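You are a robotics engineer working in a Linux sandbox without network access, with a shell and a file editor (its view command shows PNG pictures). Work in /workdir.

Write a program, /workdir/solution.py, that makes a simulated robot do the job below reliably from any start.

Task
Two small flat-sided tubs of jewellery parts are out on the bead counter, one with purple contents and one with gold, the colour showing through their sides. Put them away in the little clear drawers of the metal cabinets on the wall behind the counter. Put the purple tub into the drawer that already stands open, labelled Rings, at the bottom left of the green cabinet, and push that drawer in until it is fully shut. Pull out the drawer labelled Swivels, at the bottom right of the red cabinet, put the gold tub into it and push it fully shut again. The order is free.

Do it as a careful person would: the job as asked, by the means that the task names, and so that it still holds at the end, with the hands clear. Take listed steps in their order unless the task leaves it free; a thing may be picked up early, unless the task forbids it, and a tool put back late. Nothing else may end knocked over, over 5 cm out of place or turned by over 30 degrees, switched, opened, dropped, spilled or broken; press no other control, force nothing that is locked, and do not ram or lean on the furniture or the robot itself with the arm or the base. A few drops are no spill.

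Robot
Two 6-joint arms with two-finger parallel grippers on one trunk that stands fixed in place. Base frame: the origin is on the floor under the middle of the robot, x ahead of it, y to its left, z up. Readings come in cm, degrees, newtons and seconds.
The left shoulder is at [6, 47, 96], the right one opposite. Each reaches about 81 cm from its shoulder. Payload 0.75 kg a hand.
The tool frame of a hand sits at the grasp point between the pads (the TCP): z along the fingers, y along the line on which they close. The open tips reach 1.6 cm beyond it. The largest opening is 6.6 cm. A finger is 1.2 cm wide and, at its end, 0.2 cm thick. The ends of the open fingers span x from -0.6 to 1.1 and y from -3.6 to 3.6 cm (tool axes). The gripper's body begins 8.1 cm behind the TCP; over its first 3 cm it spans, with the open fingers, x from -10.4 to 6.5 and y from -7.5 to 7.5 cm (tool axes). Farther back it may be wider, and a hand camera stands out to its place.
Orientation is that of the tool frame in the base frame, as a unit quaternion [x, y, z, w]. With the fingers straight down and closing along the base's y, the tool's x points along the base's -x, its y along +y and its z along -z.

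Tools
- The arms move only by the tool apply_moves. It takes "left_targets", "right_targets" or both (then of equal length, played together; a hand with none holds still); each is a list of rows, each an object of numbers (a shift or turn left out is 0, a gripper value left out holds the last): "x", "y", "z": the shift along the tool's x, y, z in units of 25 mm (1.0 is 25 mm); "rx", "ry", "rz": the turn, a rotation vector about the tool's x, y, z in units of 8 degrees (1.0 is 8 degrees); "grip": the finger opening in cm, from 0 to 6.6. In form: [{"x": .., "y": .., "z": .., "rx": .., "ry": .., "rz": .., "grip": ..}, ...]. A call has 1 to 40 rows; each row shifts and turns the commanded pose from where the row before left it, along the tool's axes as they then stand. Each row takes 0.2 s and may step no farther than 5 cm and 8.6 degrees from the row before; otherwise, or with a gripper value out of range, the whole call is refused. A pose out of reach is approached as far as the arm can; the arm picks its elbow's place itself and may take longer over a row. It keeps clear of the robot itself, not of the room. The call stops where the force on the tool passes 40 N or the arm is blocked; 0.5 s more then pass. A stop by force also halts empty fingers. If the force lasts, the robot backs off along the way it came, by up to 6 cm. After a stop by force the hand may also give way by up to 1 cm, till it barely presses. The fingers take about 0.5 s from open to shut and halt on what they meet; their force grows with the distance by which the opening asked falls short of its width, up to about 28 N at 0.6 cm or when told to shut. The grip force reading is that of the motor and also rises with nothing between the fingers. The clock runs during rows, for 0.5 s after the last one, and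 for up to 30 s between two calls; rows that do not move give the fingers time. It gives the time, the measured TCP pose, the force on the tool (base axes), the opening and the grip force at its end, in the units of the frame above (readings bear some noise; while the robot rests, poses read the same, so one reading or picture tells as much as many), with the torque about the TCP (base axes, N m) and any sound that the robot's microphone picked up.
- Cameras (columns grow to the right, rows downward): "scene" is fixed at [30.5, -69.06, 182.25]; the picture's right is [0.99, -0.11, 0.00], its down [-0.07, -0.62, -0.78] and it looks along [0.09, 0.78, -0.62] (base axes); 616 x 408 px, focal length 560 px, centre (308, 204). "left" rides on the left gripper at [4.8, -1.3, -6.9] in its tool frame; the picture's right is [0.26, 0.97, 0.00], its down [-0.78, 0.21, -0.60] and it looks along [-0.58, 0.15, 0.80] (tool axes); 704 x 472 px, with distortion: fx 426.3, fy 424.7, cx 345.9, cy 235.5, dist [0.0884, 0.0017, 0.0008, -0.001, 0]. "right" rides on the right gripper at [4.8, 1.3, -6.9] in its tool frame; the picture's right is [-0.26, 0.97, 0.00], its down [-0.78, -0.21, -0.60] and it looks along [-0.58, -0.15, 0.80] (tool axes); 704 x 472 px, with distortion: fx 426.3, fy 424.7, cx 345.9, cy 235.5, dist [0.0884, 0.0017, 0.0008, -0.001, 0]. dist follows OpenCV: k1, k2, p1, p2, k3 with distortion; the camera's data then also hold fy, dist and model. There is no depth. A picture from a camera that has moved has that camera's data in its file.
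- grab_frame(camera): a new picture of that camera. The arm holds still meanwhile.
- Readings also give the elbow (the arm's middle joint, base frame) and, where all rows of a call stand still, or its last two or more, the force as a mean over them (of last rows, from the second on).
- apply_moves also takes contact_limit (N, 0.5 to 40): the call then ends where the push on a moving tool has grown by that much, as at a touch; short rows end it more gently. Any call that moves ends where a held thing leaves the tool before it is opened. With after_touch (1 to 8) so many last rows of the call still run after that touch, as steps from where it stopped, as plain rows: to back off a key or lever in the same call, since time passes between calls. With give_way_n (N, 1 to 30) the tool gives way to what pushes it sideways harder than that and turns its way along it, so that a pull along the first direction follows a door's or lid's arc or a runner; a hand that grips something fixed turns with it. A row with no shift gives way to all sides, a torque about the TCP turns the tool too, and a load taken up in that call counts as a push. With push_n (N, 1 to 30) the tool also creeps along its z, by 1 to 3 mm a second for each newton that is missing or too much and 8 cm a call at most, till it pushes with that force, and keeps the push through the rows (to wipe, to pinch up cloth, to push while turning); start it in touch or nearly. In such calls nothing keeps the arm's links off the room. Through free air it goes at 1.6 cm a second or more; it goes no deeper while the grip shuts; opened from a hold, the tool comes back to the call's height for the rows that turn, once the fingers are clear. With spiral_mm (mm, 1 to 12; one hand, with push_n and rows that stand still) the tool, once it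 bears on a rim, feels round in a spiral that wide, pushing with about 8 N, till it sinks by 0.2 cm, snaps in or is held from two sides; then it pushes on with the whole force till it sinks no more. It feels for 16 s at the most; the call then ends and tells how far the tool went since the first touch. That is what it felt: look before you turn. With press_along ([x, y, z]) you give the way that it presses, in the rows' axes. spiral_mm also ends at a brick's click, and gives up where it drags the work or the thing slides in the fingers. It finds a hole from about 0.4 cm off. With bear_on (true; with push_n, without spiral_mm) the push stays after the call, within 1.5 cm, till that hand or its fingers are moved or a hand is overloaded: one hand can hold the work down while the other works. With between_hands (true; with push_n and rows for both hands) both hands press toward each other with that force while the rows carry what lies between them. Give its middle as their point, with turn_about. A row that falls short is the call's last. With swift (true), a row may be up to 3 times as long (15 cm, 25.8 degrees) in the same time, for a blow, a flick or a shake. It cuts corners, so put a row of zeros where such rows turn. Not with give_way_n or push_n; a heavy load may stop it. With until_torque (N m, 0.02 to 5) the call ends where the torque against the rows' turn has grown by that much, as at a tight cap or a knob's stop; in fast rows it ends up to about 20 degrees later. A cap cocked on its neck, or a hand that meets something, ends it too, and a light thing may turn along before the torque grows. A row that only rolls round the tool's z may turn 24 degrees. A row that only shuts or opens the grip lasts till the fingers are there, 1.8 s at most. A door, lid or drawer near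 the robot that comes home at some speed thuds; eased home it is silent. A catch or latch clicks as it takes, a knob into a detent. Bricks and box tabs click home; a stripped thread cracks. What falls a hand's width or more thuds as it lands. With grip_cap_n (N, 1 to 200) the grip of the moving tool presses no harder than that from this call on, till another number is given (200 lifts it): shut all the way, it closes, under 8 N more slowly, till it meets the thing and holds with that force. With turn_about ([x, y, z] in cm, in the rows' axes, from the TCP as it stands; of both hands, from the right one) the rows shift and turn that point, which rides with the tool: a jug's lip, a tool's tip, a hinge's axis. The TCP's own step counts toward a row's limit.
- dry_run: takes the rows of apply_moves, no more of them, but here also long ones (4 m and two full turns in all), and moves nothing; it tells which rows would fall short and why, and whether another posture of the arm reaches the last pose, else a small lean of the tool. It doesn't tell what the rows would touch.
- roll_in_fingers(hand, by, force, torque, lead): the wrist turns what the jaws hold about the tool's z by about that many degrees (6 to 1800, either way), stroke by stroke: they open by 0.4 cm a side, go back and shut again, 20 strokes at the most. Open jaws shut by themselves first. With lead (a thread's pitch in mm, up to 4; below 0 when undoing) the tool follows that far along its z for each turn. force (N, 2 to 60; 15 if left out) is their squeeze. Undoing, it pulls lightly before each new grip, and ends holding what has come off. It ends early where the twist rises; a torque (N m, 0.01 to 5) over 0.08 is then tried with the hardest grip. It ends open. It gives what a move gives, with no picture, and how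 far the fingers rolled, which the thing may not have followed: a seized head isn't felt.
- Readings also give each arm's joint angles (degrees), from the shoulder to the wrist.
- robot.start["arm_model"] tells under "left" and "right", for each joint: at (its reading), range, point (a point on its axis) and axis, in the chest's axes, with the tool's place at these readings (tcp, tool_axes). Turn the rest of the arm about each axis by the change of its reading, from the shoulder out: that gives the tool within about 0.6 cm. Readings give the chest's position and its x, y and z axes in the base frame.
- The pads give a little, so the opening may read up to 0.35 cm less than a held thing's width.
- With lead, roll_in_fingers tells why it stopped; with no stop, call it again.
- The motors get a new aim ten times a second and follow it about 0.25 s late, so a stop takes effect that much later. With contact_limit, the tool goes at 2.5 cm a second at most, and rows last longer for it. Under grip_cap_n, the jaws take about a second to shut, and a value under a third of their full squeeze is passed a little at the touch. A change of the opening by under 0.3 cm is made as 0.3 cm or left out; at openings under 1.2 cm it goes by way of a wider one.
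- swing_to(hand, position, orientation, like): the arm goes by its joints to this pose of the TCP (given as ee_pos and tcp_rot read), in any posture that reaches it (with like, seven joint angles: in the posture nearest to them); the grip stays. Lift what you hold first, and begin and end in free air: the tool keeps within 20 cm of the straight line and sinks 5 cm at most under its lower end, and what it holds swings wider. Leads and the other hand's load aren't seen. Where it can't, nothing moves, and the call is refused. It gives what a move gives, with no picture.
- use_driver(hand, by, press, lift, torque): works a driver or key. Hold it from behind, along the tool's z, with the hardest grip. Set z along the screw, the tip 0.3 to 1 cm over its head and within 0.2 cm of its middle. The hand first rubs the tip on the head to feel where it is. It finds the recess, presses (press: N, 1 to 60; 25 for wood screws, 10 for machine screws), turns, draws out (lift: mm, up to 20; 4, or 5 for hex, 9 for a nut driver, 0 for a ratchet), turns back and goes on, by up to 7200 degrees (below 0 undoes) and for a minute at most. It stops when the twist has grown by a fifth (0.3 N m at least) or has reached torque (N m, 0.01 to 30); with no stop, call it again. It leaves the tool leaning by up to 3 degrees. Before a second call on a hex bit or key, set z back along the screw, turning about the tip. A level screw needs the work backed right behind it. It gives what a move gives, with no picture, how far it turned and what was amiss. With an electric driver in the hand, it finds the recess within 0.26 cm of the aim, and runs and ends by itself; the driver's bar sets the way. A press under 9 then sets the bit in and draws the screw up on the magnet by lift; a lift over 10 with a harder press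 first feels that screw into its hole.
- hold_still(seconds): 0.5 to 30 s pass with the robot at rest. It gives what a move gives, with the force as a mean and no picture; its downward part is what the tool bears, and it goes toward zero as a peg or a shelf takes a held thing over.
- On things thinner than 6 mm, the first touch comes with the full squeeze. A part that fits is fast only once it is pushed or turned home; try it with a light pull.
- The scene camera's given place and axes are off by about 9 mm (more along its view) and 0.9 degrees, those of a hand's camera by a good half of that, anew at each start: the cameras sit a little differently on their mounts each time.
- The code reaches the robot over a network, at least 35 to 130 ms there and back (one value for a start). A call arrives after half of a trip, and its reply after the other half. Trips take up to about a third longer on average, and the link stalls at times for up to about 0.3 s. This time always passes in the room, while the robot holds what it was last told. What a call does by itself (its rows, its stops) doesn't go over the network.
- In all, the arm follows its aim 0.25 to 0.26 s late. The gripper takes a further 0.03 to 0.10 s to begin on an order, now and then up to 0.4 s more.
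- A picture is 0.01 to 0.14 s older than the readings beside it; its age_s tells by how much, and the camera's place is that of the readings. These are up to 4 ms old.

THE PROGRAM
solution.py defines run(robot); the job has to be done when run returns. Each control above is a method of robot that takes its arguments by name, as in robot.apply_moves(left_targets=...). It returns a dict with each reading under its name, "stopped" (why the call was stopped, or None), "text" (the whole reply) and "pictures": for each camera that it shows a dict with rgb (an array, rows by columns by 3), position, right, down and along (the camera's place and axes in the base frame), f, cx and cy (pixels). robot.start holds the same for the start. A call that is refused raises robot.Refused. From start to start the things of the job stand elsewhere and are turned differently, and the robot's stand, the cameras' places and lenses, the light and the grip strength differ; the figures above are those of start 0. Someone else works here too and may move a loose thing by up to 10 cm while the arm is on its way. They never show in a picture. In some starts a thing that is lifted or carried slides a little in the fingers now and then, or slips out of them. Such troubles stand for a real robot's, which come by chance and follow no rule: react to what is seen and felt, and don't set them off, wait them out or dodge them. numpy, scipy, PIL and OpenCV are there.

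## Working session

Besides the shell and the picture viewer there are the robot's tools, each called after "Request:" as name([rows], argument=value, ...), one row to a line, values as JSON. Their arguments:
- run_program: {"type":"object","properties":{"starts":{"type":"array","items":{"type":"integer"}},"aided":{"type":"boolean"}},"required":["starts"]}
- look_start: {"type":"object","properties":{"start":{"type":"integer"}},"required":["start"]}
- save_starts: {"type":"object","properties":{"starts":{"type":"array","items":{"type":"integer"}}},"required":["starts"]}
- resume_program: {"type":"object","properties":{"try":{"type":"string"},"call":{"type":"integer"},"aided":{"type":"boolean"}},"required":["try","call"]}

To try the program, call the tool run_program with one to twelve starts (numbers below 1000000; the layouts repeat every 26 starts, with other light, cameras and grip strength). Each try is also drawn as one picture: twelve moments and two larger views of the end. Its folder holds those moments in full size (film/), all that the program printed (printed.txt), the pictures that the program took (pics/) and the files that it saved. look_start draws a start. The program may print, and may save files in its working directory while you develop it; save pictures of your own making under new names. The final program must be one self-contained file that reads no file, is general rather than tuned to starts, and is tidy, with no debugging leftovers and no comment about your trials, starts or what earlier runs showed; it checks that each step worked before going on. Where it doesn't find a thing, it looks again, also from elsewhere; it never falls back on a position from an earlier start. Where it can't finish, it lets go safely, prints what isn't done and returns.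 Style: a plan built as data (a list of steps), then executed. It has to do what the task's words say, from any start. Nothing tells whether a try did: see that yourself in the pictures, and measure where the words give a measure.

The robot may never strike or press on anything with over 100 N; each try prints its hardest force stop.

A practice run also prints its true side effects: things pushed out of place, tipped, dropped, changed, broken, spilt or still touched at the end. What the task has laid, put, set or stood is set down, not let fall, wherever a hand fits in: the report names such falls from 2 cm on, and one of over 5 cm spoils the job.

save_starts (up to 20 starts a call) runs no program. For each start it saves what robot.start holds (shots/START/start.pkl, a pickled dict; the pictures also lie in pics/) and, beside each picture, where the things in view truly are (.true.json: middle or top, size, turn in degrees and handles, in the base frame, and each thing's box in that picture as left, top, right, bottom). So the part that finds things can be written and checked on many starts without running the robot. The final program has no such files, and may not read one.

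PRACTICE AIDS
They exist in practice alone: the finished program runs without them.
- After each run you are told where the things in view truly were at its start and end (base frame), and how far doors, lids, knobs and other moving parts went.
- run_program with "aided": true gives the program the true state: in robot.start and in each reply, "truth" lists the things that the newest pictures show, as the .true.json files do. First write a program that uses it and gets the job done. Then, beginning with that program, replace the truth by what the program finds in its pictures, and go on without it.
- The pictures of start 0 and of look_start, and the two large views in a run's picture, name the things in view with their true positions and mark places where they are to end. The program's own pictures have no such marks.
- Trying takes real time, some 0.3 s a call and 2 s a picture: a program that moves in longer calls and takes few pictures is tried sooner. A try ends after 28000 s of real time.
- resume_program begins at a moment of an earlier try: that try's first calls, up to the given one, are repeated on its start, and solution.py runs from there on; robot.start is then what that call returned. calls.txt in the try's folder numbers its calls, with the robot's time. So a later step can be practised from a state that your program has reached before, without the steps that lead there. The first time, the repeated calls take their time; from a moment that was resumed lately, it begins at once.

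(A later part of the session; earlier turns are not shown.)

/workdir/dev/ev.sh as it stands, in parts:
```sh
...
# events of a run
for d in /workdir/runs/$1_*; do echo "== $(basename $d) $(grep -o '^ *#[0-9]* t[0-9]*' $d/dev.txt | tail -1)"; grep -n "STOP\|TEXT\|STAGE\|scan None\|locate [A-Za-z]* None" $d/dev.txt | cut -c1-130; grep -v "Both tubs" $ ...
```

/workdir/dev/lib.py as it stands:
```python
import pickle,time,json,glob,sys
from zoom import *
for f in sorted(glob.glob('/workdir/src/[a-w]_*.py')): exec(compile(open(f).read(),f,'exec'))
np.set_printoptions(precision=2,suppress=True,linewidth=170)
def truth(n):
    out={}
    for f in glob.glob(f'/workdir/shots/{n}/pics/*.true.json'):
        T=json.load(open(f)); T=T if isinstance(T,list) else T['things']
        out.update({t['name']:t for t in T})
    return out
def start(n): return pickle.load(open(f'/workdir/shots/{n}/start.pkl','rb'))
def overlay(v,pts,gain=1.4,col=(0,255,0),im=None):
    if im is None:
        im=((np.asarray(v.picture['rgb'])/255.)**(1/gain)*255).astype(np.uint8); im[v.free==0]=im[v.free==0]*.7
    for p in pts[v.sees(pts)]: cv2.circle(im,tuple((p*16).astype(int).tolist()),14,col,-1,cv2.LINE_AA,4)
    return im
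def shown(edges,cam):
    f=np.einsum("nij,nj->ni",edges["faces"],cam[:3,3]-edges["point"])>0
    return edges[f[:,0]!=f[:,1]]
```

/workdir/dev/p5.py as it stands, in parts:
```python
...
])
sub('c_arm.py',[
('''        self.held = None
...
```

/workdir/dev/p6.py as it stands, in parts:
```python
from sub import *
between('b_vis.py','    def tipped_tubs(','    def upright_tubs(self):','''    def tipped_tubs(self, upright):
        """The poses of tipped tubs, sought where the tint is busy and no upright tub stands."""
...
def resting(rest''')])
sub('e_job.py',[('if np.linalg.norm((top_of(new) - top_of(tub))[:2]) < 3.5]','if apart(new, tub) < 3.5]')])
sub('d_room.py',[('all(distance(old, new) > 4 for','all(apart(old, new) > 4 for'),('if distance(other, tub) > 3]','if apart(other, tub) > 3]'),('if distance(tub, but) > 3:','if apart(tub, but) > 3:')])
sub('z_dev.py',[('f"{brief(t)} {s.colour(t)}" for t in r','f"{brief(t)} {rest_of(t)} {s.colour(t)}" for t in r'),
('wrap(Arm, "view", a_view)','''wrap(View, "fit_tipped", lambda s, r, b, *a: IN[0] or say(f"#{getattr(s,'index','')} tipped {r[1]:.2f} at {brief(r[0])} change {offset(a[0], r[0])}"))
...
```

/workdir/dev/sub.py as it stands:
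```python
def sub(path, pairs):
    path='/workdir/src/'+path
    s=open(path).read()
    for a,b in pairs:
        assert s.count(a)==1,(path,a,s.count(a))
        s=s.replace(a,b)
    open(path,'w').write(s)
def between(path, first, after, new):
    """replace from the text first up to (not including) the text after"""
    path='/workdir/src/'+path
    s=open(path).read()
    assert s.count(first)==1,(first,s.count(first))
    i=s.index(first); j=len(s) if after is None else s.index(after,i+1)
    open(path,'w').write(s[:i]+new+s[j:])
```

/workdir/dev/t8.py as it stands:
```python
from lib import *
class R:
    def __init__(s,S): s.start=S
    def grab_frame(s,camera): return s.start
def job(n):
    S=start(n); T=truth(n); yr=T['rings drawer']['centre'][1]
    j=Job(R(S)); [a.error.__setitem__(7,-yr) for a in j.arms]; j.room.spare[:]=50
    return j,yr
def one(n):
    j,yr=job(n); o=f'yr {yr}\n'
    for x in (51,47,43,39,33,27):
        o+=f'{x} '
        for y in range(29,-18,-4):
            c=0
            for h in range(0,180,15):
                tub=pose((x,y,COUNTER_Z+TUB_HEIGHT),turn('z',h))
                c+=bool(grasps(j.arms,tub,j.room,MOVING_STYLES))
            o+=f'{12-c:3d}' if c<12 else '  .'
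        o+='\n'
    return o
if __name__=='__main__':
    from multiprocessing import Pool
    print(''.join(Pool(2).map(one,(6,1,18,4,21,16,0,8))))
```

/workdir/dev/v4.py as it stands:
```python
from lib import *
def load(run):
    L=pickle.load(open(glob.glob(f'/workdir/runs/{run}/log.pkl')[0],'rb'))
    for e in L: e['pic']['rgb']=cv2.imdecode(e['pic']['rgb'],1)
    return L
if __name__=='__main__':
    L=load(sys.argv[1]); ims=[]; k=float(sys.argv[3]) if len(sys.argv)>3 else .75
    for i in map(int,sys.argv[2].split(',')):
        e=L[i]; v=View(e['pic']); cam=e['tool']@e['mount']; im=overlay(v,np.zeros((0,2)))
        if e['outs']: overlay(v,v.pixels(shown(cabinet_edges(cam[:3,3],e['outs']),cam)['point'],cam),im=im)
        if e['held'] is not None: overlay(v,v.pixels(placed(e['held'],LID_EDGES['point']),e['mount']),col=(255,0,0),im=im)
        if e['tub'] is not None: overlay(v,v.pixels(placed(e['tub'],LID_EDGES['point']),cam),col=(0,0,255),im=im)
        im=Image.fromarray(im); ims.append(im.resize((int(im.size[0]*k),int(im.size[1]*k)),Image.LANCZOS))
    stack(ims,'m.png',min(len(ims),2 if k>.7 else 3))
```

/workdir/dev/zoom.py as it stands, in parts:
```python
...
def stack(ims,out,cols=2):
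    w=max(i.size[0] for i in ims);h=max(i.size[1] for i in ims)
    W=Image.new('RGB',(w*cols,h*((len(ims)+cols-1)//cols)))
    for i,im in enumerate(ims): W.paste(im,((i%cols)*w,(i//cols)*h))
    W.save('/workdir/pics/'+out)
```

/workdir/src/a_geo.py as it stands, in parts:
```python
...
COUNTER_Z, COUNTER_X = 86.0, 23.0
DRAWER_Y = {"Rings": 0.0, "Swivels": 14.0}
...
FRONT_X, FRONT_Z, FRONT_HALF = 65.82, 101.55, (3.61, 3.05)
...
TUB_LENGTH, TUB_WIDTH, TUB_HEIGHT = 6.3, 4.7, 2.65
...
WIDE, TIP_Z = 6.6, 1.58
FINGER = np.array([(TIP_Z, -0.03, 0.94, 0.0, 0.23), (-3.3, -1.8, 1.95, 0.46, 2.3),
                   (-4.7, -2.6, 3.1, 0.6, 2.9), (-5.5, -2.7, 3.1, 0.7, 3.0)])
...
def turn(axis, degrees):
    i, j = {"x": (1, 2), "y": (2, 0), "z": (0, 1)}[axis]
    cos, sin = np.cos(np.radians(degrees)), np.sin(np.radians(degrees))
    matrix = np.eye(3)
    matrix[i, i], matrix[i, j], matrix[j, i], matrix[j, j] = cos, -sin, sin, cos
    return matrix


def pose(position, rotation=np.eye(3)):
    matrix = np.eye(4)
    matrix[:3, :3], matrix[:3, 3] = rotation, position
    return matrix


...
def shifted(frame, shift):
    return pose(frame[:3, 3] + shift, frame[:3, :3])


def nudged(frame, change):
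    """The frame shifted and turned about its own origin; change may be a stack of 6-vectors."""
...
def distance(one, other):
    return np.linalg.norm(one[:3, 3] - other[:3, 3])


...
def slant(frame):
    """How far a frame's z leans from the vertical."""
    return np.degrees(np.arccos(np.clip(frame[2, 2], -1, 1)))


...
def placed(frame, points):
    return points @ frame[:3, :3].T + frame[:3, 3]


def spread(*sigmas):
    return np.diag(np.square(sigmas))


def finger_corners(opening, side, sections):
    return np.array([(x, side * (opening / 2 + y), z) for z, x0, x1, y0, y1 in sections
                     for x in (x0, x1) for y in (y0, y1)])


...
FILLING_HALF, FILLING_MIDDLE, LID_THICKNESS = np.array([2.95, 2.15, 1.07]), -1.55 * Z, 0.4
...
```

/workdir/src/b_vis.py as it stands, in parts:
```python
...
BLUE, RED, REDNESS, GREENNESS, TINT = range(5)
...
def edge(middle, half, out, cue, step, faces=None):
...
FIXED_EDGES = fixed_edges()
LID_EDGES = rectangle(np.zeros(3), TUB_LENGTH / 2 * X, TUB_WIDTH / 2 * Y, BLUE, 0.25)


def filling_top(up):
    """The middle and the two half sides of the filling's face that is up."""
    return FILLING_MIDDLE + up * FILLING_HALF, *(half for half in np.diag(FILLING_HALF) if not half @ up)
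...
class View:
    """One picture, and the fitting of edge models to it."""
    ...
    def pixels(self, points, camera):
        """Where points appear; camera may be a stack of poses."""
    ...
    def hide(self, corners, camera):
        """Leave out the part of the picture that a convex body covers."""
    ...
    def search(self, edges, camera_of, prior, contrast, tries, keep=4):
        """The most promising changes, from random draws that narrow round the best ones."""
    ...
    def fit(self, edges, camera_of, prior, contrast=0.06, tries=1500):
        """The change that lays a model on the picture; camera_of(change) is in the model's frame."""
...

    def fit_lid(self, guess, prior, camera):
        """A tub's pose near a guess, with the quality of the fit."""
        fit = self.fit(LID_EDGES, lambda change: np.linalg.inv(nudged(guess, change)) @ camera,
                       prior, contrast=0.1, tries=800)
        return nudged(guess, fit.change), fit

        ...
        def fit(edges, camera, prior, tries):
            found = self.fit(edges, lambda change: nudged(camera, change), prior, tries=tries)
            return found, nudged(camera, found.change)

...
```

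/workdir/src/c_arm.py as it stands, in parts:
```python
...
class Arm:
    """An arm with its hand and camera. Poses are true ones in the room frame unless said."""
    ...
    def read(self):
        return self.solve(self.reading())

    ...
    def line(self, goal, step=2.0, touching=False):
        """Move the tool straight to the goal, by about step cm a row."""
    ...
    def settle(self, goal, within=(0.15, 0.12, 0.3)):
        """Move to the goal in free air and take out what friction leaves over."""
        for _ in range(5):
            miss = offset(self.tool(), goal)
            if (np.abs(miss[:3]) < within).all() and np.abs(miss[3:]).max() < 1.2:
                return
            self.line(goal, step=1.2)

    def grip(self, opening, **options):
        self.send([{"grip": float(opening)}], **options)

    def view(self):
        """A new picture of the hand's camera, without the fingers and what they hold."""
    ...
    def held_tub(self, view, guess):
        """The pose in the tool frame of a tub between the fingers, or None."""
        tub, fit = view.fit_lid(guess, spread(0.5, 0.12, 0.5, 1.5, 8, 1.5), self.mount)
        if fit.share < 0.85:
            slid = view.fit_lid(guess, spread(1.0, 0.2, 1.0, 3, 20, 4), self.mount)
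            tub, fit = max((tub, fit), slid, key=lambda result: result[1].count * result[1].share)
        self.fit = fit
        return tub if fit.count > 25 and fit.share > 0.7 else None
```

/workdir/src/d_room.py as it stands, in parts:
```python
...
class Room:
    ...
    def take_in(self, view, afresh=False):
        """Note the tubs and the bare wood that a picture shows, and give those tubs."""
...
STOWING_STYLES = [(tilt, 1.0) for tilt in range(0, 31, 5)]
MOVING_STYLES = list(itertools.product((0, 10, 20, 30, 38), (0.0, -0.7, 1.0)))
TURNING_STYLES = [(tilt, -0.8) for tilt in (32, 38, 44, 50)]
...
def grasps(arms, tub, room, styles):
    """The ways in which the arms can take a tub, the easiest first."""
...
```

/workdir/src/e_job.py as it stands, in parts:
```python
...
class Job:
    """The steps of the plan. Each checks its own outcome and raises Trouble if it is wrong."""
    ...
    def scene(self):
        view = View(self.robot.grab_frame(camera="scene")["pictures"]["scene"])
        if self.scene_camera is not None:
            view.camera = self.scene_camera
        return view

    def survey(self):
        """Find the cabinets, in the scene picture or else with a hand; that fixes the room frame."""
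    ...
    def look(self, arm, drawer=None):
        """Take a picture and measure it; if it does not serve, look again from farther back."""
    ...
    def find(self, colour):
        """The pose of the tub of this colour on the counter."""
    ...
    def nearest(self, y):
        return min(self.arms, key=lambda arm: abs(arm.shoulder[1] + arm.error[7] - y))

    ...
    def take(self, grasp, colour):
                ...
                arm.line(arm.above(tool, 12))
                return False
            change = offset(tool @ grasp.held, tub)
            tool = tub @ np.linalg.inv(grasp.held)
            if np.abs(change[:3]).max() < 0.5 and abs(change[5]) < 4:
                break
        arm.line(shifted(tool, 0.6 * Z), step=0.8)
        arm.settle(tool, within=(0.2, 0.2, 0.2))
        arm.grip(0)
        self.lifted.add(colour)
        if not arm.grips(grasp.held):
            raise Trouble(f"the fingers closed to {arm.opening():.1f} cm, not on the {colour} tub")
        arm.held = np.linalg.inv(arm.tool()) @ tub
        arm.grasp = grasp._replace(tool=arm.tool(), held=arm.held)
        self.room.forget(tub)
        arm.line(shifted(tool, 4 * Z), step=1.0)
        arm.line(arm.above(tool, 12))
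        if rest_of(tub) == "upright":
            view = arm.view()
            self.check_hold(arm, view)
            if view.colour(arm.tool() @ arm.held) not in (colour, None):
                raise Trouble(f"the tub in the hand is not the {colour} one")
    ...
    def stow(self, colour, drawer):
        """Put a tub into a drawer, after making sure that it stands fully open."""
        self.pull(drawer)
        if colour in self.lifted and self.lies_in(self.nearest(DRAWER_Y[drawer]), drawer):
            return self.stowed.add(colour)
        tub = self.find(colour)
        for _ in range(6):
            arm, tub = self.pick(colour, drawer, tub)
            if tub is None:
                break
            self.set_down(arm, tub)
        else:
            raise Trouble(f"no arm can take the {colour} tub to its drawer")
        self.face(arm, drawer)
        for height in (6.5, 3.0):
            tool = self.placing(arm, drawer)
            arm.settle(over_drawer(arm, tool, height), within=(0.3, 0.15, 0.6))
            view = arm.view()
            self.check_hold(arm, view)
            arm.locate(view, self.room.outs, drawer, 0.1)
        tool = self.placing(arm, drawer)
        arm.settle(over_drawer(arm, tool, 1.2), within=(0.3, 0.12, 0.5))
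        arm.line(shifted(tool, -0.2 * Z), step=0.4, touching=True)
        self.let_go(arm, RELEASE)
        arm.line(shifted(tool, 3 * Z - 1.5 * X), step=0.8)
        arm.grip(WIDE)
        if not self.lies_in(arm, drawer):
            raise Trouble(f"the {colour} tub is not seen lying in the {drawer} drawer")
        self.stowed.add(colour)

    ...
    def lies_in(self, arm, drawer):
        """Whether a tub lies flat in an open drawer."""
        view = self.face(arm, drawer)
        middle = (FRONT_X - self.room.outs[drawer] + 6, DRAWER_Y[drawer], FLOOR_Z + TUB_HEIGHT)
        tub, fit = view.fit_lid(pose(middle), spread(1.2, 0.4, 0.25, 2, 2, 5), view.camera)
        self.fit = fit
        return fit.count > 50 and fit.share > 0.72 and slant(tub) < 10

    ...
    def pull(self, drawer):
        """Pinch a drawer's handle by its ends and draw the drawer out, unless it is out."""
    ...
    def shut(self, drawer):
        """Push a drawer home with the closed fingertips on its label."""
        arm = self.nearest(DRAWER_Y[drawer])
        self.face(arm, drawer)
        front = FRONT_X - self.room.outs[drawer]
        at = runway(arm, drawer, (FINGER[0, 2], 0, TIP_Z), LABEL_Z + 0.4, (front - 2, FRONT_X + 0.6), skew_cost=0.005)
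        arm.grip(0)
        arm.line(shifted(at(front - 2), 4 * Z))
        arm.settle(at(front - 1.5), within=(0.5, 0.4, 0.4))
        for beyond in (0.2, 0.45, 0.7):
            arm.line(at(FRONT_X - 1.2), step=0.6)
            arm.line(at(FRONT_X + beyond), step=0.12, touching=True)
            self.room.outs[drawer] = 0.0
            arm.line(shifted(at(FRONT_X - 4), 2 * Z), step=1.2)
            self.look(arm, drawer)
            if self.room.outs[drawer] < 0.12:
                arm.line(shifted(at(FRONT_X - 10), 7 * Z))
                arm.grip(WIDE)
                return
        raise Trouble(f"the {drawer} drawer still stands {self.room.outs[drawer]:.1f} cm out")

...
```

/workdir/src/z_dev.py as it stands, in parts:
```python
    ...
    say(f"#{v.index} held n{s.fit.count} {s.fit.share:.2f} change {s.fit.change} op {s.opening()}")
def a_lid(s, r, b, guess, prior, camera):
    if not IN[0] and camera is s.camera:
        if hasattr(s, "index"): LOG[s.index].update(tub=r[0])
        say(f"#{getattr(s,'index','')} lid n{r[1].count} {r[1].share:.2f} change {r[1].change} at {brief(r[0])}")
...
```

```bash
cd /workdir/dev; export OMP_NUM_THREADS=1; python - <<'E'
from v4 import *
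L=load('018_start18'); M=load('018_start11'); ims=[]
for e in (L[1],L[7],L[17],L[27],M[30],M[32]):
    v=View(e['pic']); cam=e['tool']@e['mount']; im=overlay(v,np.zeros((0,2)),gain=1)
    if e['held'] is not None: overlay(v,v.pixels(placed(e['held'],LID_EDGES['point'][::2]),e['mount']),col=(255,0,0),im=im)
    ims.append(Image.fromarray(im).resize((600,402)))
stack(ims,'m.png',3)
E
```

```text
(no output)
```

View /workdir/pics/m.png

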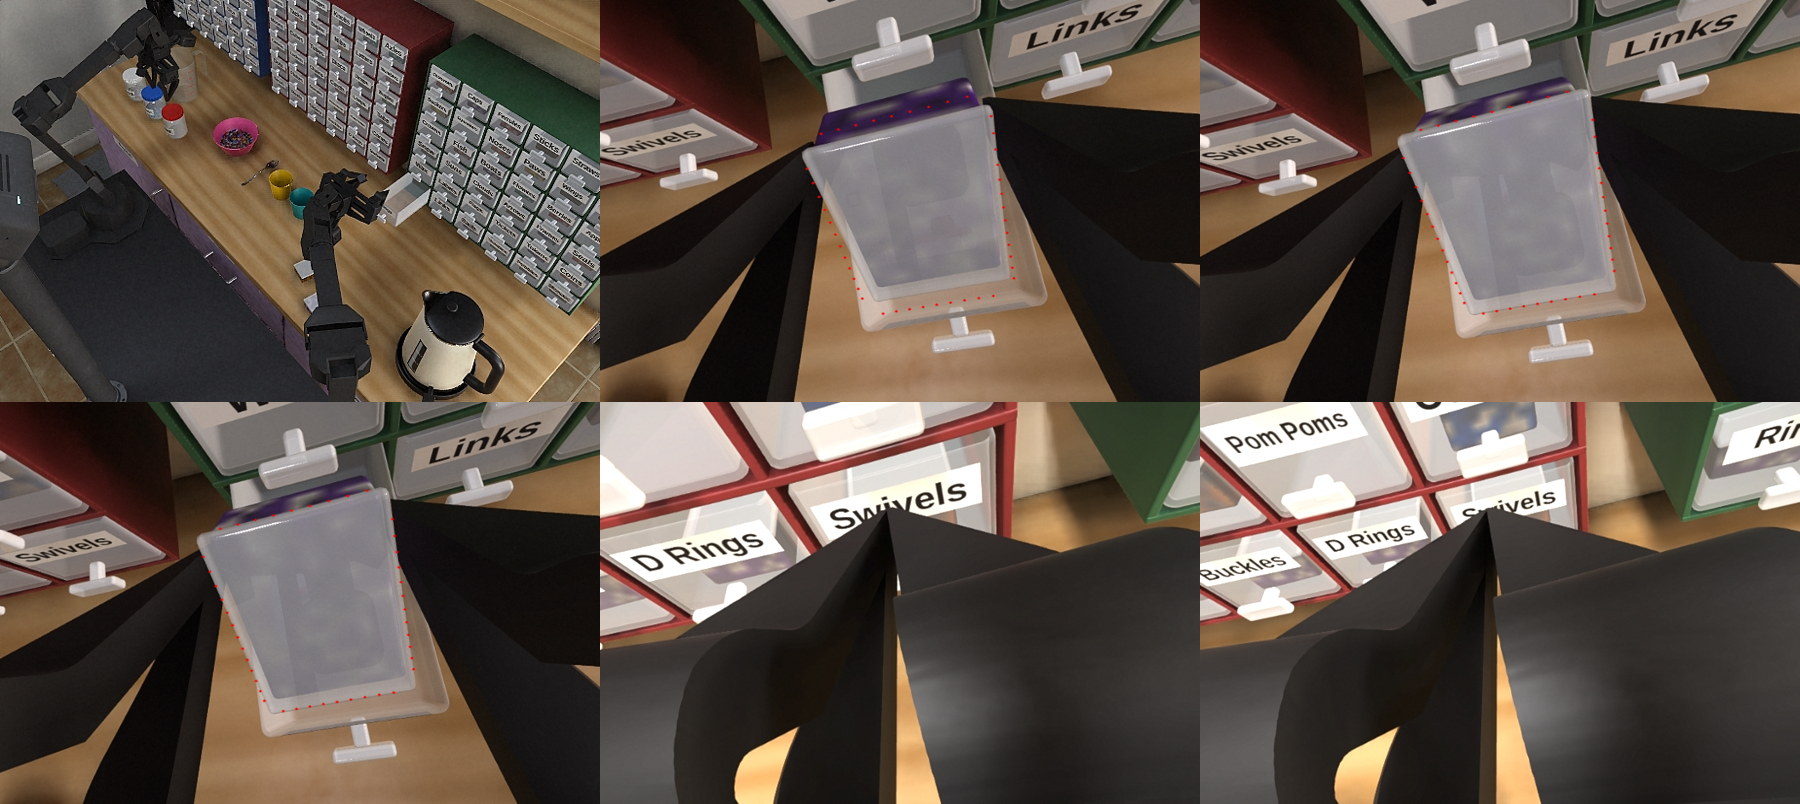

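```bash
cd /workdir/dev; export OMP_NUM_THREADS=1; cat > h1.py <<'E'
from v4 import *
import re
def cases(pat):
    out=[]
    for d in sorted(glob.glob(f'/workdir/runs/{pat}')):
        try: L=load(d.split('/')[-1])
        except Exception: continue
        txt=open(d+'/dev.txt').read().splitlines(); tilt={}; last=None; cur=None
        for l in txt:
            m=re.search(r'> take (\w+)',l)
            if m: cur={'purple':'rings','gold':'swivels'}[m[1]]; last=None
            m=re.search(r'TRUE (\w+) tub .* tilt (\d+)',l)
            if m: tilt[m[1]]=int(m[2])
            m=re.search(r'#(\d+) held n(\d+) ([\d.]+)',l)
            if m:
                e=L[int(m[1])]
                if last is not None: out.append(dict(e=e,guess=last,tilt=tilt.get(cur),id=d.split('/')[-1]+':'+m[1],share=float(m[3]),col=cur))
                last=e['held']
    return out
def vw(e):
    v=View(e['pic'])
    for side, k in itertools.product((-1, 1), range(len(FINGER) - 1)): v.hide(finger_corners(e['op'], side, FINGER[k:k + 2]), e['mount'])
    return v
if __name__=='__main__':
    C=cases('01[1278]_*'); print(len(C)); V=[vw(c['e']) for c in C]
    def lid(cue): E=LID_EDGES.copy(); E['cue']=cue; return E
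    def foot(): return edge(FILLING_MIDDLE+FILLING_HALF*(1,0,-1),FILLING_HALF*Y,X-Z,TINT,.25,(X,-Z))
    def models(g):
        s=np.sign((np.linalg.inv(g)@pose([0,0,0]))[0,3]); f=edge(FILLING_MIDDLE+FILLING_HALF*(s,0,-1),FILLING_HALF*Y,s*X-Z,TINT,.25,(s*X,-Z))
        return dict(blue=lid(BLUE),tint=lid(TINT),bluef=np.concatenate([lid(BLUE),f]),tintf=np.concatenate([lid(TINT),f]))
    for name in ('blue','tint','bluef','tintf'):
      for con in (.1,.04):
        R=[]
        for c,v in zip(C,V):
            g=c['guess']; f=v.fit(models(g)[name],lambda ch: np.linalg.inv(nudged(g,ch))@c['e']['mount'],spread(0.5, 0.12, 0.5, 1.5, 8, 1.5),contrast=con,tries=800)
            R.append((f.share,slant(c['e']['tool']@nudged(g,f.change))-c['tilt']))
        R=np.array(R); print(name,con,'share',np.percentile(R[:,0],[0,2,5,20,50]),'tilt err',np.percentile(R[:,1],[0,2,10,50,90,98,100]),[C[i]['id'] for i in np.argsort(R[:,0])[:3]],flush=True)
E
python h1.py
```

```text
Traceback (most recent call last):
  File "/workdir/dev/h1.py", line 25, in <module>
    C=cases('01[1278]_*'); print(len(C)); V=[vw(c['e']) for c in C]
  File "/workdir/dev/h1.py", line 11, in cases
    if m: cur={'purple':'rings','gold':'swivels'}[m[1]]; last=None
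              ~~~~~~~~~~~~~~~~~~~~~~~~~~~~~~~~~~~^^^^^^
KeyError: 'right'
```

```bash
cd /workdir/dev; export OMP_NUM_THREADS=1; sed -i "s/r'> take (\\\\w+)'/r'> take.* (purple|gold)'/" h1.py; grep -n "> take" h1.py; python h1.py
```

```text
10:            m=re.search(r'> take.* (purple|gold)',l)
102
blue 0.1 share [0.58 0.59 0.69 0.87 0.94] tilt err [-16.79 -11.22  -2.19  -1.4   -0.5    2.53  10.28] ['018_start0:11', '018_start0:12', '018_start18:7']
blue 0.04 share [0.61 0.65 0.85 0.9  0.96] tilt err [-16.43  -2.89  -2.14  -1.47  -0.44   0.69   5.83] ['018_start0:12', '018_start18:7', '018_start18:17']
tint 0.1 share [0.55 0.59 0.64 0.81 0.9 ] tilt err [-18.05 -13.    -6.02  -1.89  -0.8   -0.3    2.48] ['018_start18:7', '018_start8:6', '018_start0:11']
tint 0.04 share [0.61 0.74 0.76 0.86 0.91] tilt err [-17.99 -10.9   -5.28  -1.72  -0.78   0.5    2.48] ['018_start18:7', '018_start6:13', '018_start8:6']
bluef 0.1 share [0.57 0.66 0.71 0.85 0.93] tilt err [-19.47  -8.17  -2.48  -1.66  -0.83  -0.34   3.15] ['018_start0:11', '018_start18:7', '018_start0:26']
bluef 0.04 share [0.7  0.79 0.82 0.89 0.94] tilt err [-4.25 -3.2  -2.35 -1.65 -0.87 -0.13  3.15] ['018_start0:26', '018_start19:9', '018_start0:28']
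tintf 0.1 share [0.56 0.65 0.69 0.79 0.86] tilt err [-22.33 -16.29  -8.15  -2.31  -1.27  -0.51   3.04] ['018_start0:11', '018_start0:36', '018_start18:7']
tintf 0.04 share [0.63 0.72 0.77 0.84 0.9 ] tilt err [-22.33 -16.3   -4.3   -2.09  -1.17  -0.48   3.04] ['018_start18:7', '018_start0:36', '018_start6:13']
```

```bash
cd /workdir/dev; export OMP_NUM_THREADS=1; python - <<'E'
from sub import *
sub('b_vis.py',[('''TUB_WIDTH / 2 * Y, BLUE, 0.25)
''','''TUB_WIDTH / 2 * Y, BLUE, 0.25)
HELD_EDGES = np.concatenate([LID_EDGES] + [
    edge(FILLING_MIDDLE + (end - Z) * FILLING_HALF, Y * FILLING_HALF, end - Z, TINT, 0.25, (end, -Z))
    for end in (X, -X)])
'''),
('''    def fit_lid(self, guess, prior, camera):
        """A tub's pose near a guess, with the quality of the fit."""
        fit = self.fit(LID_EDGES, lambda change: np.linalg.inv(nudged(guess, change)) @ camera,
                       prior, contrast=0.1, tries=800)
''','''    def fit_lid(self, guess, prior, camera, edges=LID_EDGES, contrast=0.1):
        """A tub's pose near a guess, with the quality of the fit."""
        fit = self.fit(edges, lambda change: np.linalg.inv(nudged(guess, change)) @ camera,
                       prior, contrast, tries=800)
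''')])
sub('c_arm.py',[('''        tub, fit = view.fit_lid(guess, spread(0.5, 0.12, 0.5, 1.5, 8, 1.5), self.mount)
        if fit.share < 0.85:
            slid = view.fit_lid(guess, spread(1.0, 0.2, 1.0, 3, 20, 4), self.mount)
            tub, fit = max((tub, fit), slid, key=lambda result: result[1].count * result[1].share)
''','''        results = []
        for prior in (spread(0.5, 0.12, 0.5, 1.5, 8, 1.5), spread(1.0, 0.2, 1.0, 3, 20, 4)):
            results.append(view.fit_lid(guess, prior, self.mount, HELD_EDGES, contrast=0.04))
            if results[0][1].share > 0.85:
                break
        tub, fit = max(results, key=lambda result: result[1].count * result[1].share)
''')])
sub('z_dev.py',[('def a_lid(s, r, b, guess, prior, camera):','def a_lid(s, r, b, guess, prior, camera, *a, **k):')])
sub('e_job.py',[('''        self.pull(drawer)
        if colour in self.lifted and self.lies_in(self.nearest(DRAWER_Y[drawer]), drawer):
            return self.stowed.add(colour)
        tub = self.find(colour)
''','''        if colour in self.lifted and self.lies_in(self.nearest(DRAWER_Y[drawer]), drawer):
            return self.stowed.add(colour)
        tub = self.find(colour)
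        self.pull(drawer)
'''),
('''        arm.grip(0)
        arm.line(shifted(at(front - 2), 4 * Z))
        arm.settle(at(front - 1.5), within=(0.5, 0.4, 0.4))
        for beyond in (0.2, 0.45, 0.7):
            arm.line(at(FRONT_X - 1.2), step=0.6)
''','''        arm.line(shifted(at(front - 2), 4 * Z))
        for beyond, allowed in ((0.2, 0.05), (0.45, 0.1), (0.7, 0.15)):
            arm.grip(0)
            arm.settle(at(FRONT_X - self.room.outs[drawer] - 1.5), within=(0.5, 0.4, 0.4))
            arm.line(at(FRONT_X - 1.2), step=0.6)
'''),
('''            arm.line(shifted(at(FRONT_X - 4), 2 * Z), step=1.2)
            self.look(arm, drawer)
            if self.room.outs[drawer] < 0.12:
                arm.line(shifted(at(FRONT_X - 10), 7 * Z))
                arm.grip(WIDE)
                return
''','''            arm.line(shifted(at(FRONT_X - 4.5), 2 * Z), step=1.2)
            arm.grip(WIDE)
            self.look(arm, drawer)
            if self.room.outs[drawer] < allowed:
                return arm.line(shifted(at(FRONT_X - 10), 7 * Z))
''')])
E
cat > h2.py <<'E'
from h1 import *
C=cases('01[1278]_*'); R=[]; ims=[]
class A: pass
for c in C:
    v=vw(c['e']); a=A(); a.mount=c['e']['mount']; t=Arm.held_tub(a,v,c['guess'])
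    err=None if t is None else slant(c['e']['tool']@t)-c['tilt']
    if t is None or a.fit.share<.83 or abs(err+1.5)>2.5:
        print(c['id'],a.fit.count,round(a.fit.share,2),err,a.fit.change,c['tilt'])
        im=overlay(v,v.pixels(placed(nudged(c['guess'],a.fit.change),shown(HELD_EDGES,np.linalg.inv(c['guess'])@a.mount)['point'][::2]),a.mount),gain=1,col=(255,0,0))
        ims.append(Image.fromarray(im[40:420,170:560]).resize((300,292)))
stack(ims[:12],'m.png',6)
E
python h2.py; grep -v "settle miss\|locate\|drawer" ../runs/018_start0/dev.txt | sed -n '/> stow gold/,$p' | cut -c1-150 | head -50
```

```text
012_start7:6 71 0.81 -1.9513330418356745 [-0.04  0.02  0.06  0.44 -0.56  0.36] 45
018_start0:26 75 0.82 -2.9186976160644633 [-0.49  0.01  0.89 -0.95 10.48 -1.1 ] 53
018_start0:27 75 0.82 -3.2053479297944563 [-0.14 -0.04  0.19 -1.13 -1.32 -0.83] 53
018_start0:28 73 0.79 -4.246856745052867 [-0.2   0.06  0.46 -0.5   2.08 -0.26] 17
018_start18:18 86 0.99 3.145083203066115 [-0.03  0.    0.04  0.48 -0.64  0.31] 0
018_start19:9 69 0.78 -1.637364314800557 [-0.05  0.02  0.11 -0.02 -0.59  0.4 ] 59
018_start28:7 77 0.89 1.9298642042668632 [-0.11  0.01 -0.02 -0.17  2.29  0.48] 43
 > stow gold Swivels
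  > pull Swivels
  > find gold
   #21 scene tubs [31.22  9.47 88.78] h111 s0 upright gold
  choose left style (5, 1.0) h111 cost 1.85 
  #22 left tubs [31.38  9.83 88.5 ] h111 s0 upright gold
  choose left style (5, 1.0) h111 cost 1.79 
  > take gold
   #23 lid n86 1.00 change [-0.03  0.05 -0.02 -0.88 -0.28  0.03] at [31.35  9.87 88.48] h111 s1
   grip 0 -> 4.59 27.6N moved [ 0.03  0.01 -0.06]
      TRUE swivels tub [31.2  9.6 99.4] yaw -161.0 tilt 0
   #24 held n62 0.89 change [-0.03  0.11  0.11 -0.11 -1.92  0.61] op 4.59
     TRUE swivels tub [ 51.   14.1 110.7] yaw 90.0 tilt 69
     TRUE swivels tub [ 58.9  13.9 107.6] yaw 90.0 tilt 53
  #26 held n67 0.92 change [-0.34  0.05  0.69  0.39 11.9  -0.16] op 4.59
     TRUE swivels tub [ 58.5  14.  104.7] yaw 90.0 tilt 53
  #27 held n70 0.96 change [ 0.01 -0.01 -0.02 -0.2   0.18 -0.12] op 4.59
  !  the tub lies badly in the fingers
 > recover
  > set_down left
      TRUE swivels tub [31.6 10.2 98.4] yaw -159.0 tilt 17
   #28 held n67 0.91 change [-0.04  0.02  0.25 -0.2   3.48 -0.08] op 4.59
   touch miss [-0.17  0.28 -0.03  0.62  0.52 -0.57] F [2.1, 0.0, 6.3] tip [31.08 11.08 89.01] tub [31.83  9.23 89.37] h111 s9 low 86.24
   touch miss [-0.17  0.02 -0.24 -0.11  0.47 -0.07] F [-0.9, -0.3, 6.2] tip [31.06 11.4  89.01] tub [31.8   9.54 89.34] h111 s10 low 86.17
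   touch miss [-0.24  0.25 -0.29  0.78  0.54 -0.16] F [0.8, -1.2, 10.0] tip [31.12 11.17 88.86] tub [31.87  9.32 89.22] h111 s9 low 86.10
   touch miss [-0.31  0.11 -0.29  0.23  0.92  0.59] F [1.0, -2.7, 9.4] tip [31.2  11.36 88.64] tub [31.92  9.5  89.  ] h110 s10 low 85.83
   touch miss [-0.29  0.25 -0.28  0.75  0.71 -0.17] F [1.0, -0.7, 10.0] tip [31.17 11.23 88.43] tub [31.91  9.38 88.79] h111 s9 low 85.67
   touch miss [-0.22  0.19 -0.36  0.95  0.43 -0.52] F [2.8, -3.2, 9.7] tip [31.09 11.29 88.3 ] tub [31.84  9.45 88.67] h111 s9 low 85.55
   touch miss [-0.32  0.13 -0.3   0.31  0.87  0.4 ] F [-0.8, 1.1, 9.1] tip [31.19 11.37 88.02] tub [31.91  9.51 88.38] h110 s10 low 85.22
 > stow gold Swivels
  > pull Swivels
      TRUE swivels tub [32.   9.2 87.4] yaw -160.0 tilt 0
  > lies_in left Swivels
   #30 lid n18 0.21 change [ 2.26 -0.    0.1  -0.02 -0.36  0.11] at [ 62.69  14.   101.55] h0 s0
  > find gold
   #31 scene tubs [31.97  8.94 88.77] h111 s0 upright gold
  choose left style (5, 1.0) h111 cost 1.85 
  #32 left tubs [32.05  9.27 88.51] h110 s0 upright gold
  choose left style (5, 1.0) h110 cost 1.79 
  > take gold
   #33 lid n86 1.00 change [-0.    0.06 -0.05 -0.99 -0.23  0.23] at [32.05  9.33 88.46] h110 s1
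   grip 0 -> 4.59 27.9N moved [-0.03 -0.01 -0.05]
      TRUE swivels tub [32.   9.3 99.4] yaw -160.0 tilt 0
   #34 held n62 0.87 change [-0.02  0.09  0.09  0.   -2.18  0.27] op 4.59
     TRUE swivels tub [ 50.8  14.2 110.3] yaw 90.0 tilt 60
     TRUE swivels tub [ 58.5  14.  108.4] yaw 89.0 tilt 41
  #36 held n60 0.85 change [-0.01  0.02  0.02  0.16  0.49  0.19] op 4.59
     TRUE swivels tub [ 58.6  14.  105.1] yaw 90.0 tilt 41
  #37 held n70 1.00 change [ 0.02 -0.01 -0.02  0.03  0.03 -0.02] op 4.59
  touch miss [-0.09  0.01 -0.16  0.09  0.45 -0.04] F [2.1, -3.3, 9.2] tip [ 59.91  13.99 103.33] tub [ 57.95  13.98 102.84] h-1 s41 low 98.75
```

View /workdir/pics/m.png

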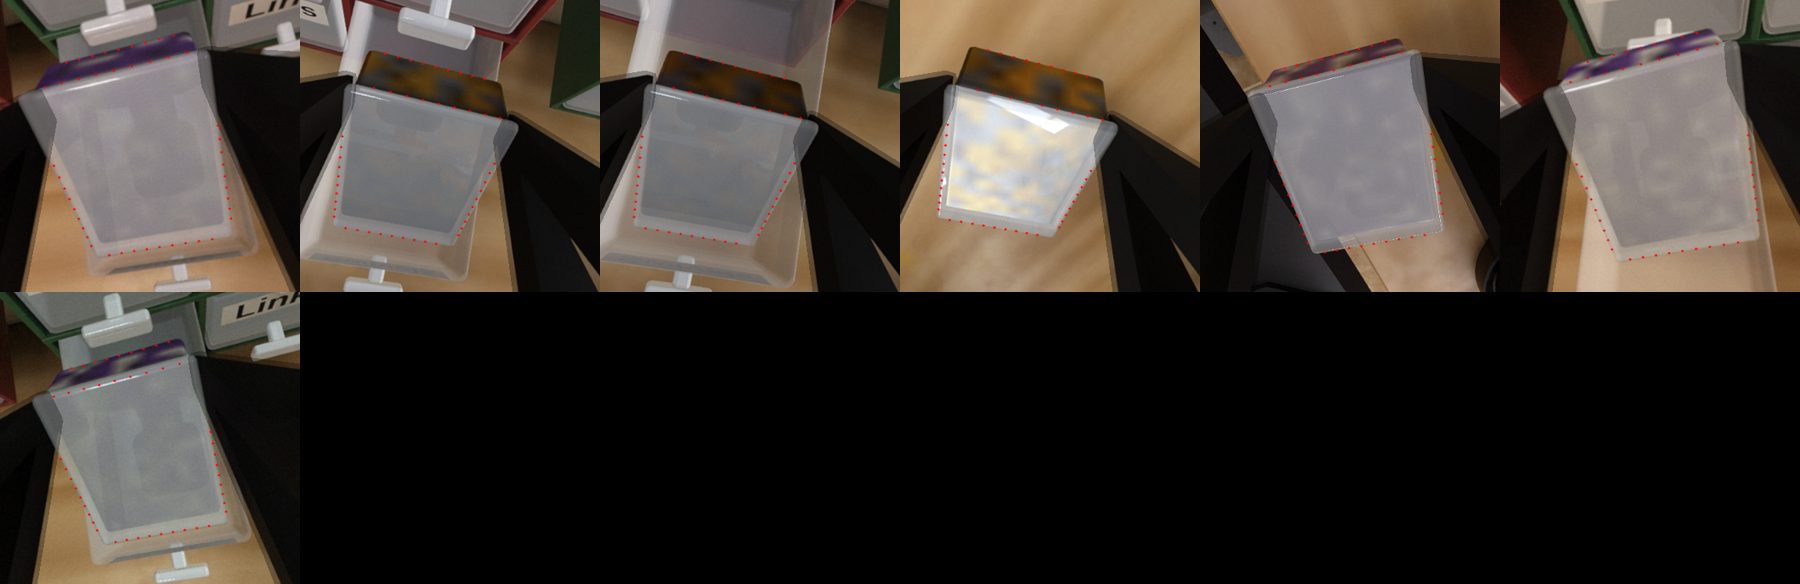

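```bash
cd /workdir; for s in 11 17; do grep -v "settle miss\|locate\|drawer" runs/018_start$s/dev.txt | grep -B7 -A16 "slipped" | grep -v "^  !" | cut -c1-170 | head -30; echo; done; grep -h "STOP" runs/018*/dev.txt | cut -c1-60 | sed 's/^ *//' | sort | uniq -c; grep -B1 -A1 "STOP" runs/018_start{18,22,16,20}/dev.txt | cut -c1-130
```

```text
  choose right style (5, 1.0) h-108 cost 1.93 
  #17 right tubs [27.65 14.81 88.56] h72 s0 upright None
  choose right style (5, 1.0) h-108 cost 1.86 
  > take gold
   #18 lid n86 1.00 change [-0.03  0.    0.07  0.27  0.17 -0.08] at [27.61 14.81 88.63] h72 s0
   grip 0 -> 4.58 32.7N moved [-0.02  0.01 -0.04]
   STOP stopped in row 5 (right hand): the held thing left the tool; the commanded pose is now the measured one [-1.3, 0.5, -0.2] [-1.0, -2.3, -1.1]
   !  the tub slipped out of the fingers
 > recover
 > stow gold Swivels
  > pull Swivels
      TRUE swivels tub [27.7 15.2 87.4] yaw 162.0 tilt 0
  > lies_in right Swivels
   #20 lid n40 0.47 change [ 1.96 -1.78  0.22 -0.12 -0.31 -0.06] at [ 62.33  12.22 101.67] h-0 s0
  > find gold
   #21 scene tubs [27.75 15.09 88.55] h72 s0 upright gold
  choose right style (5, 1.0) h-108 cost 1.93 
  #22 right tubs [27.61 15.18 88.55] h72 s0 upright None
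  choose right style (5, 1.0) h-108 cost 1.86 
  > take gold
   #23 lid n86 1.00 change [-0.02 -0.01  0.04  0.27  0.14 -0.06] at [27.59 15.17 88.6 ] h72 s0
   grip 0 -> 4.6 32.9N moved [ 0.02 -0.04 -0.03]
      TRUE swivels tub [27.6 15.1 99.5] yaw 162.0 tilt 0
   #24 held n69 0.99 change [-0.04 -0.1   0.04 -0.27 -1.16 -0.55] op 4.6

  > take purple
   #6 lid n86 1.00 change [0.08 0.11 0.13 0.22 0.65 0.44] at [30.34 -6.88 88.67] h153 s1
   grip 0 -> 4.58 32.6N moved [-0.06 -0.11  0.06]
      TRUE rings tub [30.6 -6.4 99. ] yaw 64.0 tilt 1
   #7 held n66 0.96 change [ 0.01  0.14 -0.08 -0.73 -0.86  0.65] op 4.58
  STOP stopped in row 3 (left hand): the held thing left the tool; the commanded pose is now the measured one [2.8, -3.9, 3.7] [0.5, -0.5, -0.5]
  TEXT heard: thud
 > recover
 > stow purple Rings
  > pull Rings
      TRUE rings tub [33.2 -6.5 87.4] yaw 66.0 tilt 0
  > lies_in left Rings
   #9 lid n41 0.48 change [ 2.24  1.67  0.19  0.18 -0.36  0.2 ] at [ 62.57   1.67 101.64] h0 s0
  > find purple
   #10 scene tubs [33.18 -6.26 88.88] h-24 s0 upright purple [29.61  1.9  88.75] h-27 s0 upright gold
  choose left style (5, 1.0) h-24 cost 2.12 
  #11 left tubs [29.76  1.33 88.69] h-29 s0 upright gold [33.2  -6.97 88.6 ] h-25 s0 upright purple
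  choose left style (5, 1.0) h-25 cost 2.02 
  > take purple
   #12 lid n86 1.00 change [0.09 0.07 0.08 0.18 0.53 0.42] at [33.29 -6.9  88.67] h-25 s1
   grip 0 -> 4.58 33.1N moved [0.1  0.04 0.08]
      TRUE rings tub [33.3 -6.6 99.7] yaw 67.0 tilt 1
   #13 held n68 0.97 change [ 0.01 -0.15 -0.05  0.06 -1.51 -0.06] op 4.58

      1 STOP stopped in row 12 (left hand): the force on the tool 
      1 STOP stopped in row 13 (left hand): the force on the tool 
      1 STOP stopped in row 13 (right hand): the force on the tool
      2 STOP stopped in row 14 (left hand): the force on the tool 
      1 STOP stopped in row 17 (right hand): the force on the tool
      1 STOP stopped in row 3 (left hand): the held thing left the
      1 STOP stopped in row 5 (right hand): the held thing left t
      1 STOP stopped in row 7 (right hand): the force on the tool 
runs/018_start18/dev.txt-  settle miss [ 0.05 -0.04 -0.26  0.06  0.23 -0.05]
runs/018_start18/dev.txt:  STOP stopped in row 14 (left hand): the force on the tool passed its limit at 40 N (the readings are fr
runs/018_start18/dev.txt-  touch miss [ 0.33  0.15  0.15 -0.15 -0.84 -0.17] F [4.2, -5.4, 1.9] tip [ 65.31  13.85 101.9 ]
--
runs/018_start22/dev.txt-  grip 0 -> 0.0 22.1N moved [-0.06  0.18  0.04]
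runs/018_start22/dev.txt:  STOP stopped in row 13 (left hand): the force on the tool passed its limit at 40 N (the readings are fr
runs/018_start22/dev.txt-  touch miss [ 0.26 -0.03  0.32 -0.05 -0.83 -0.28] F [6.6, -6.2, 2.9] tip [ 65.26  14.03 101.78]
--
runs/018_start16/dev.txt-  settle miss [ 0.06  0.04  0.32 -0.42 -0.36  0.36]
runs/018_start16/dev.txt:  STOP stopped in row 12 (left hand): the force on the tool passed its limit at 40 N (the readings are fr
runs/018_start16/dev.txt-  touch miss [ 0.46  0.69 -0.1   0.83 -0.28  0.87] F [-7.5, 6.9, -2.2] tip [ 65.21  -0.68 102.16]
--
runs/018_start20/dev.txt-  grip 0 -> 0.0 23.3N moved [ 0.11  0.08 -0.27]
runs/018_start20/dev.txt:  STOP stopped in row 14 (left hand): the force on the tool passed its limit at 40 N (the readings are fr
runs/018_start20/dev.txt-  touch miss [ 0.28  0.22  0.19  0.13 -0.56 -0.02] F [6.3, -8.1, 1.9] tip [ 65.34  -0.28 101.87]
```

```bash
cd /workdir/dev; export OMP_NUM_THREADS=1; python - <<'E'
from sub import *
sub('d_room.py',[('itertools.product((0, 10, 20, 30, 38), (0.0, -0.7, 1.0))','itertools.product((0, 10, 20, 30, 38, 46), (0.0, -0.7, 1.0))')])
E
cat > t4.py <<'E'
from lib import *
cv2.setNumThreads(1)
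class R:
    def __init__(s,S): s.start=S
    def grab_frame(s,camera): return s.start
def one(n):
    S=start(n); T=truth(n); yr=T['rings drawer']['centre'][1]
    j=Job(R(S)); t0=time.time()
    try: j.survey()
    except Exception as e: return f'{n} SURVEY {e}'
    o=f'{n}:{(j.arms[0].error[6:]+yr*Y)[:2].round(1)}'
    v=j.scene(); seen=j.room.take_in(v,True); 
    for colour,dr in (('purple','Rings'),('gold','Swivels')):
        tr=T['rings tub' if dr=='Rings' else 'swivels tub']; tub=pose(np.add(tr['centre'],[0,-yr,1.25]),turn('z',tr['yaw']+90))
        s=[v.colour(t) for t in seen if distance(t,tub)<1.5]
        if s!=[colour]: o+=f' {colour}{s}'
    return o
from multiprocessing import Pool
print('; '.join(Pool(2).map(one,range(26))))
E
time python t4.py; cat > t15.py <<'E'
from t8 import *
for n in (4,1):
    j,yr=job(n); print('yr',yr)
    for x in (60,56,52,48,44):
        o=f'{x} '
        for y in range(26,-16,-4):
            c=0
            for h in range(0,180,15):
                tub=pose((x,y,COUNTER_Z+TUB_HEIGHT),turn('z',h))
                c+=bool(grasps(j.arms,tub,j.room,MOVING_STYLES))
            o+=f'{c:3d}'
        print(o)
E
python t15.py
```

```text
0:[0.1 0.4]; 1:[-0.3 -0.3]; 2:[-0.4 -0.6]; 3:[-0.2 -0.2]; 4:[-0.  -1.1]; 5:[-0.  -0.5] purple[None] gold[None]; 6:[0.1 0.1] purple[None] gold[None]; 7:[ 0.3 -0.4] purple[None]; 8:[-0.1  0. ]; 9:[ 0.1 -0.5]; 10:[-0.3  1.5] gold[None]; 11:[0.1 0.3]; 12:[-0.2 -0.9]; 13:[-0.2 -0.2]; 14:[ 1. -0.] purple[]; 15:[-0.1 -1.5]; 16:[-0.2  0.5]; 17:[ 0.4 -0.9] purple[None]; 18:[ 0.2 -0.1] purple[None]; 19:[0.5 1.2]; 20:[ 0.7 -0.8]; 21:[0.1 0.7]; 22:[0.1 0.6]; 23:[-0.2 -0.8] purple[None] gold[None]; 24:[ 0.5 -0.1]; 25:[0.2 0.4]
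yr -2.8
60   8  7  6  6  6  4  1  0  0  2  1
56  11  9  8  8  8  7  4  2  3  3  3
52  12 12 12 12 12 10  8  7  7  6  4
48  12 12 12 12 11 11 11 11  9  7  6
44  12 12 12 12 12 12 12 12 12 12  8
yr -22.8
60   7  7  6  4  4  2  0  0  2  3  3
56  10  9  9  7  4  5  4  1  7  7  8
52  10 10 10 11  9  8 10 10 12 12 12
48  11 11 11 12 12 12 11 11 12 12 12
44  12 12 12 12 12 12 12 11 12 12 12
real	4m18.054s
user	7m10.710s
sys	0m34.095s
```

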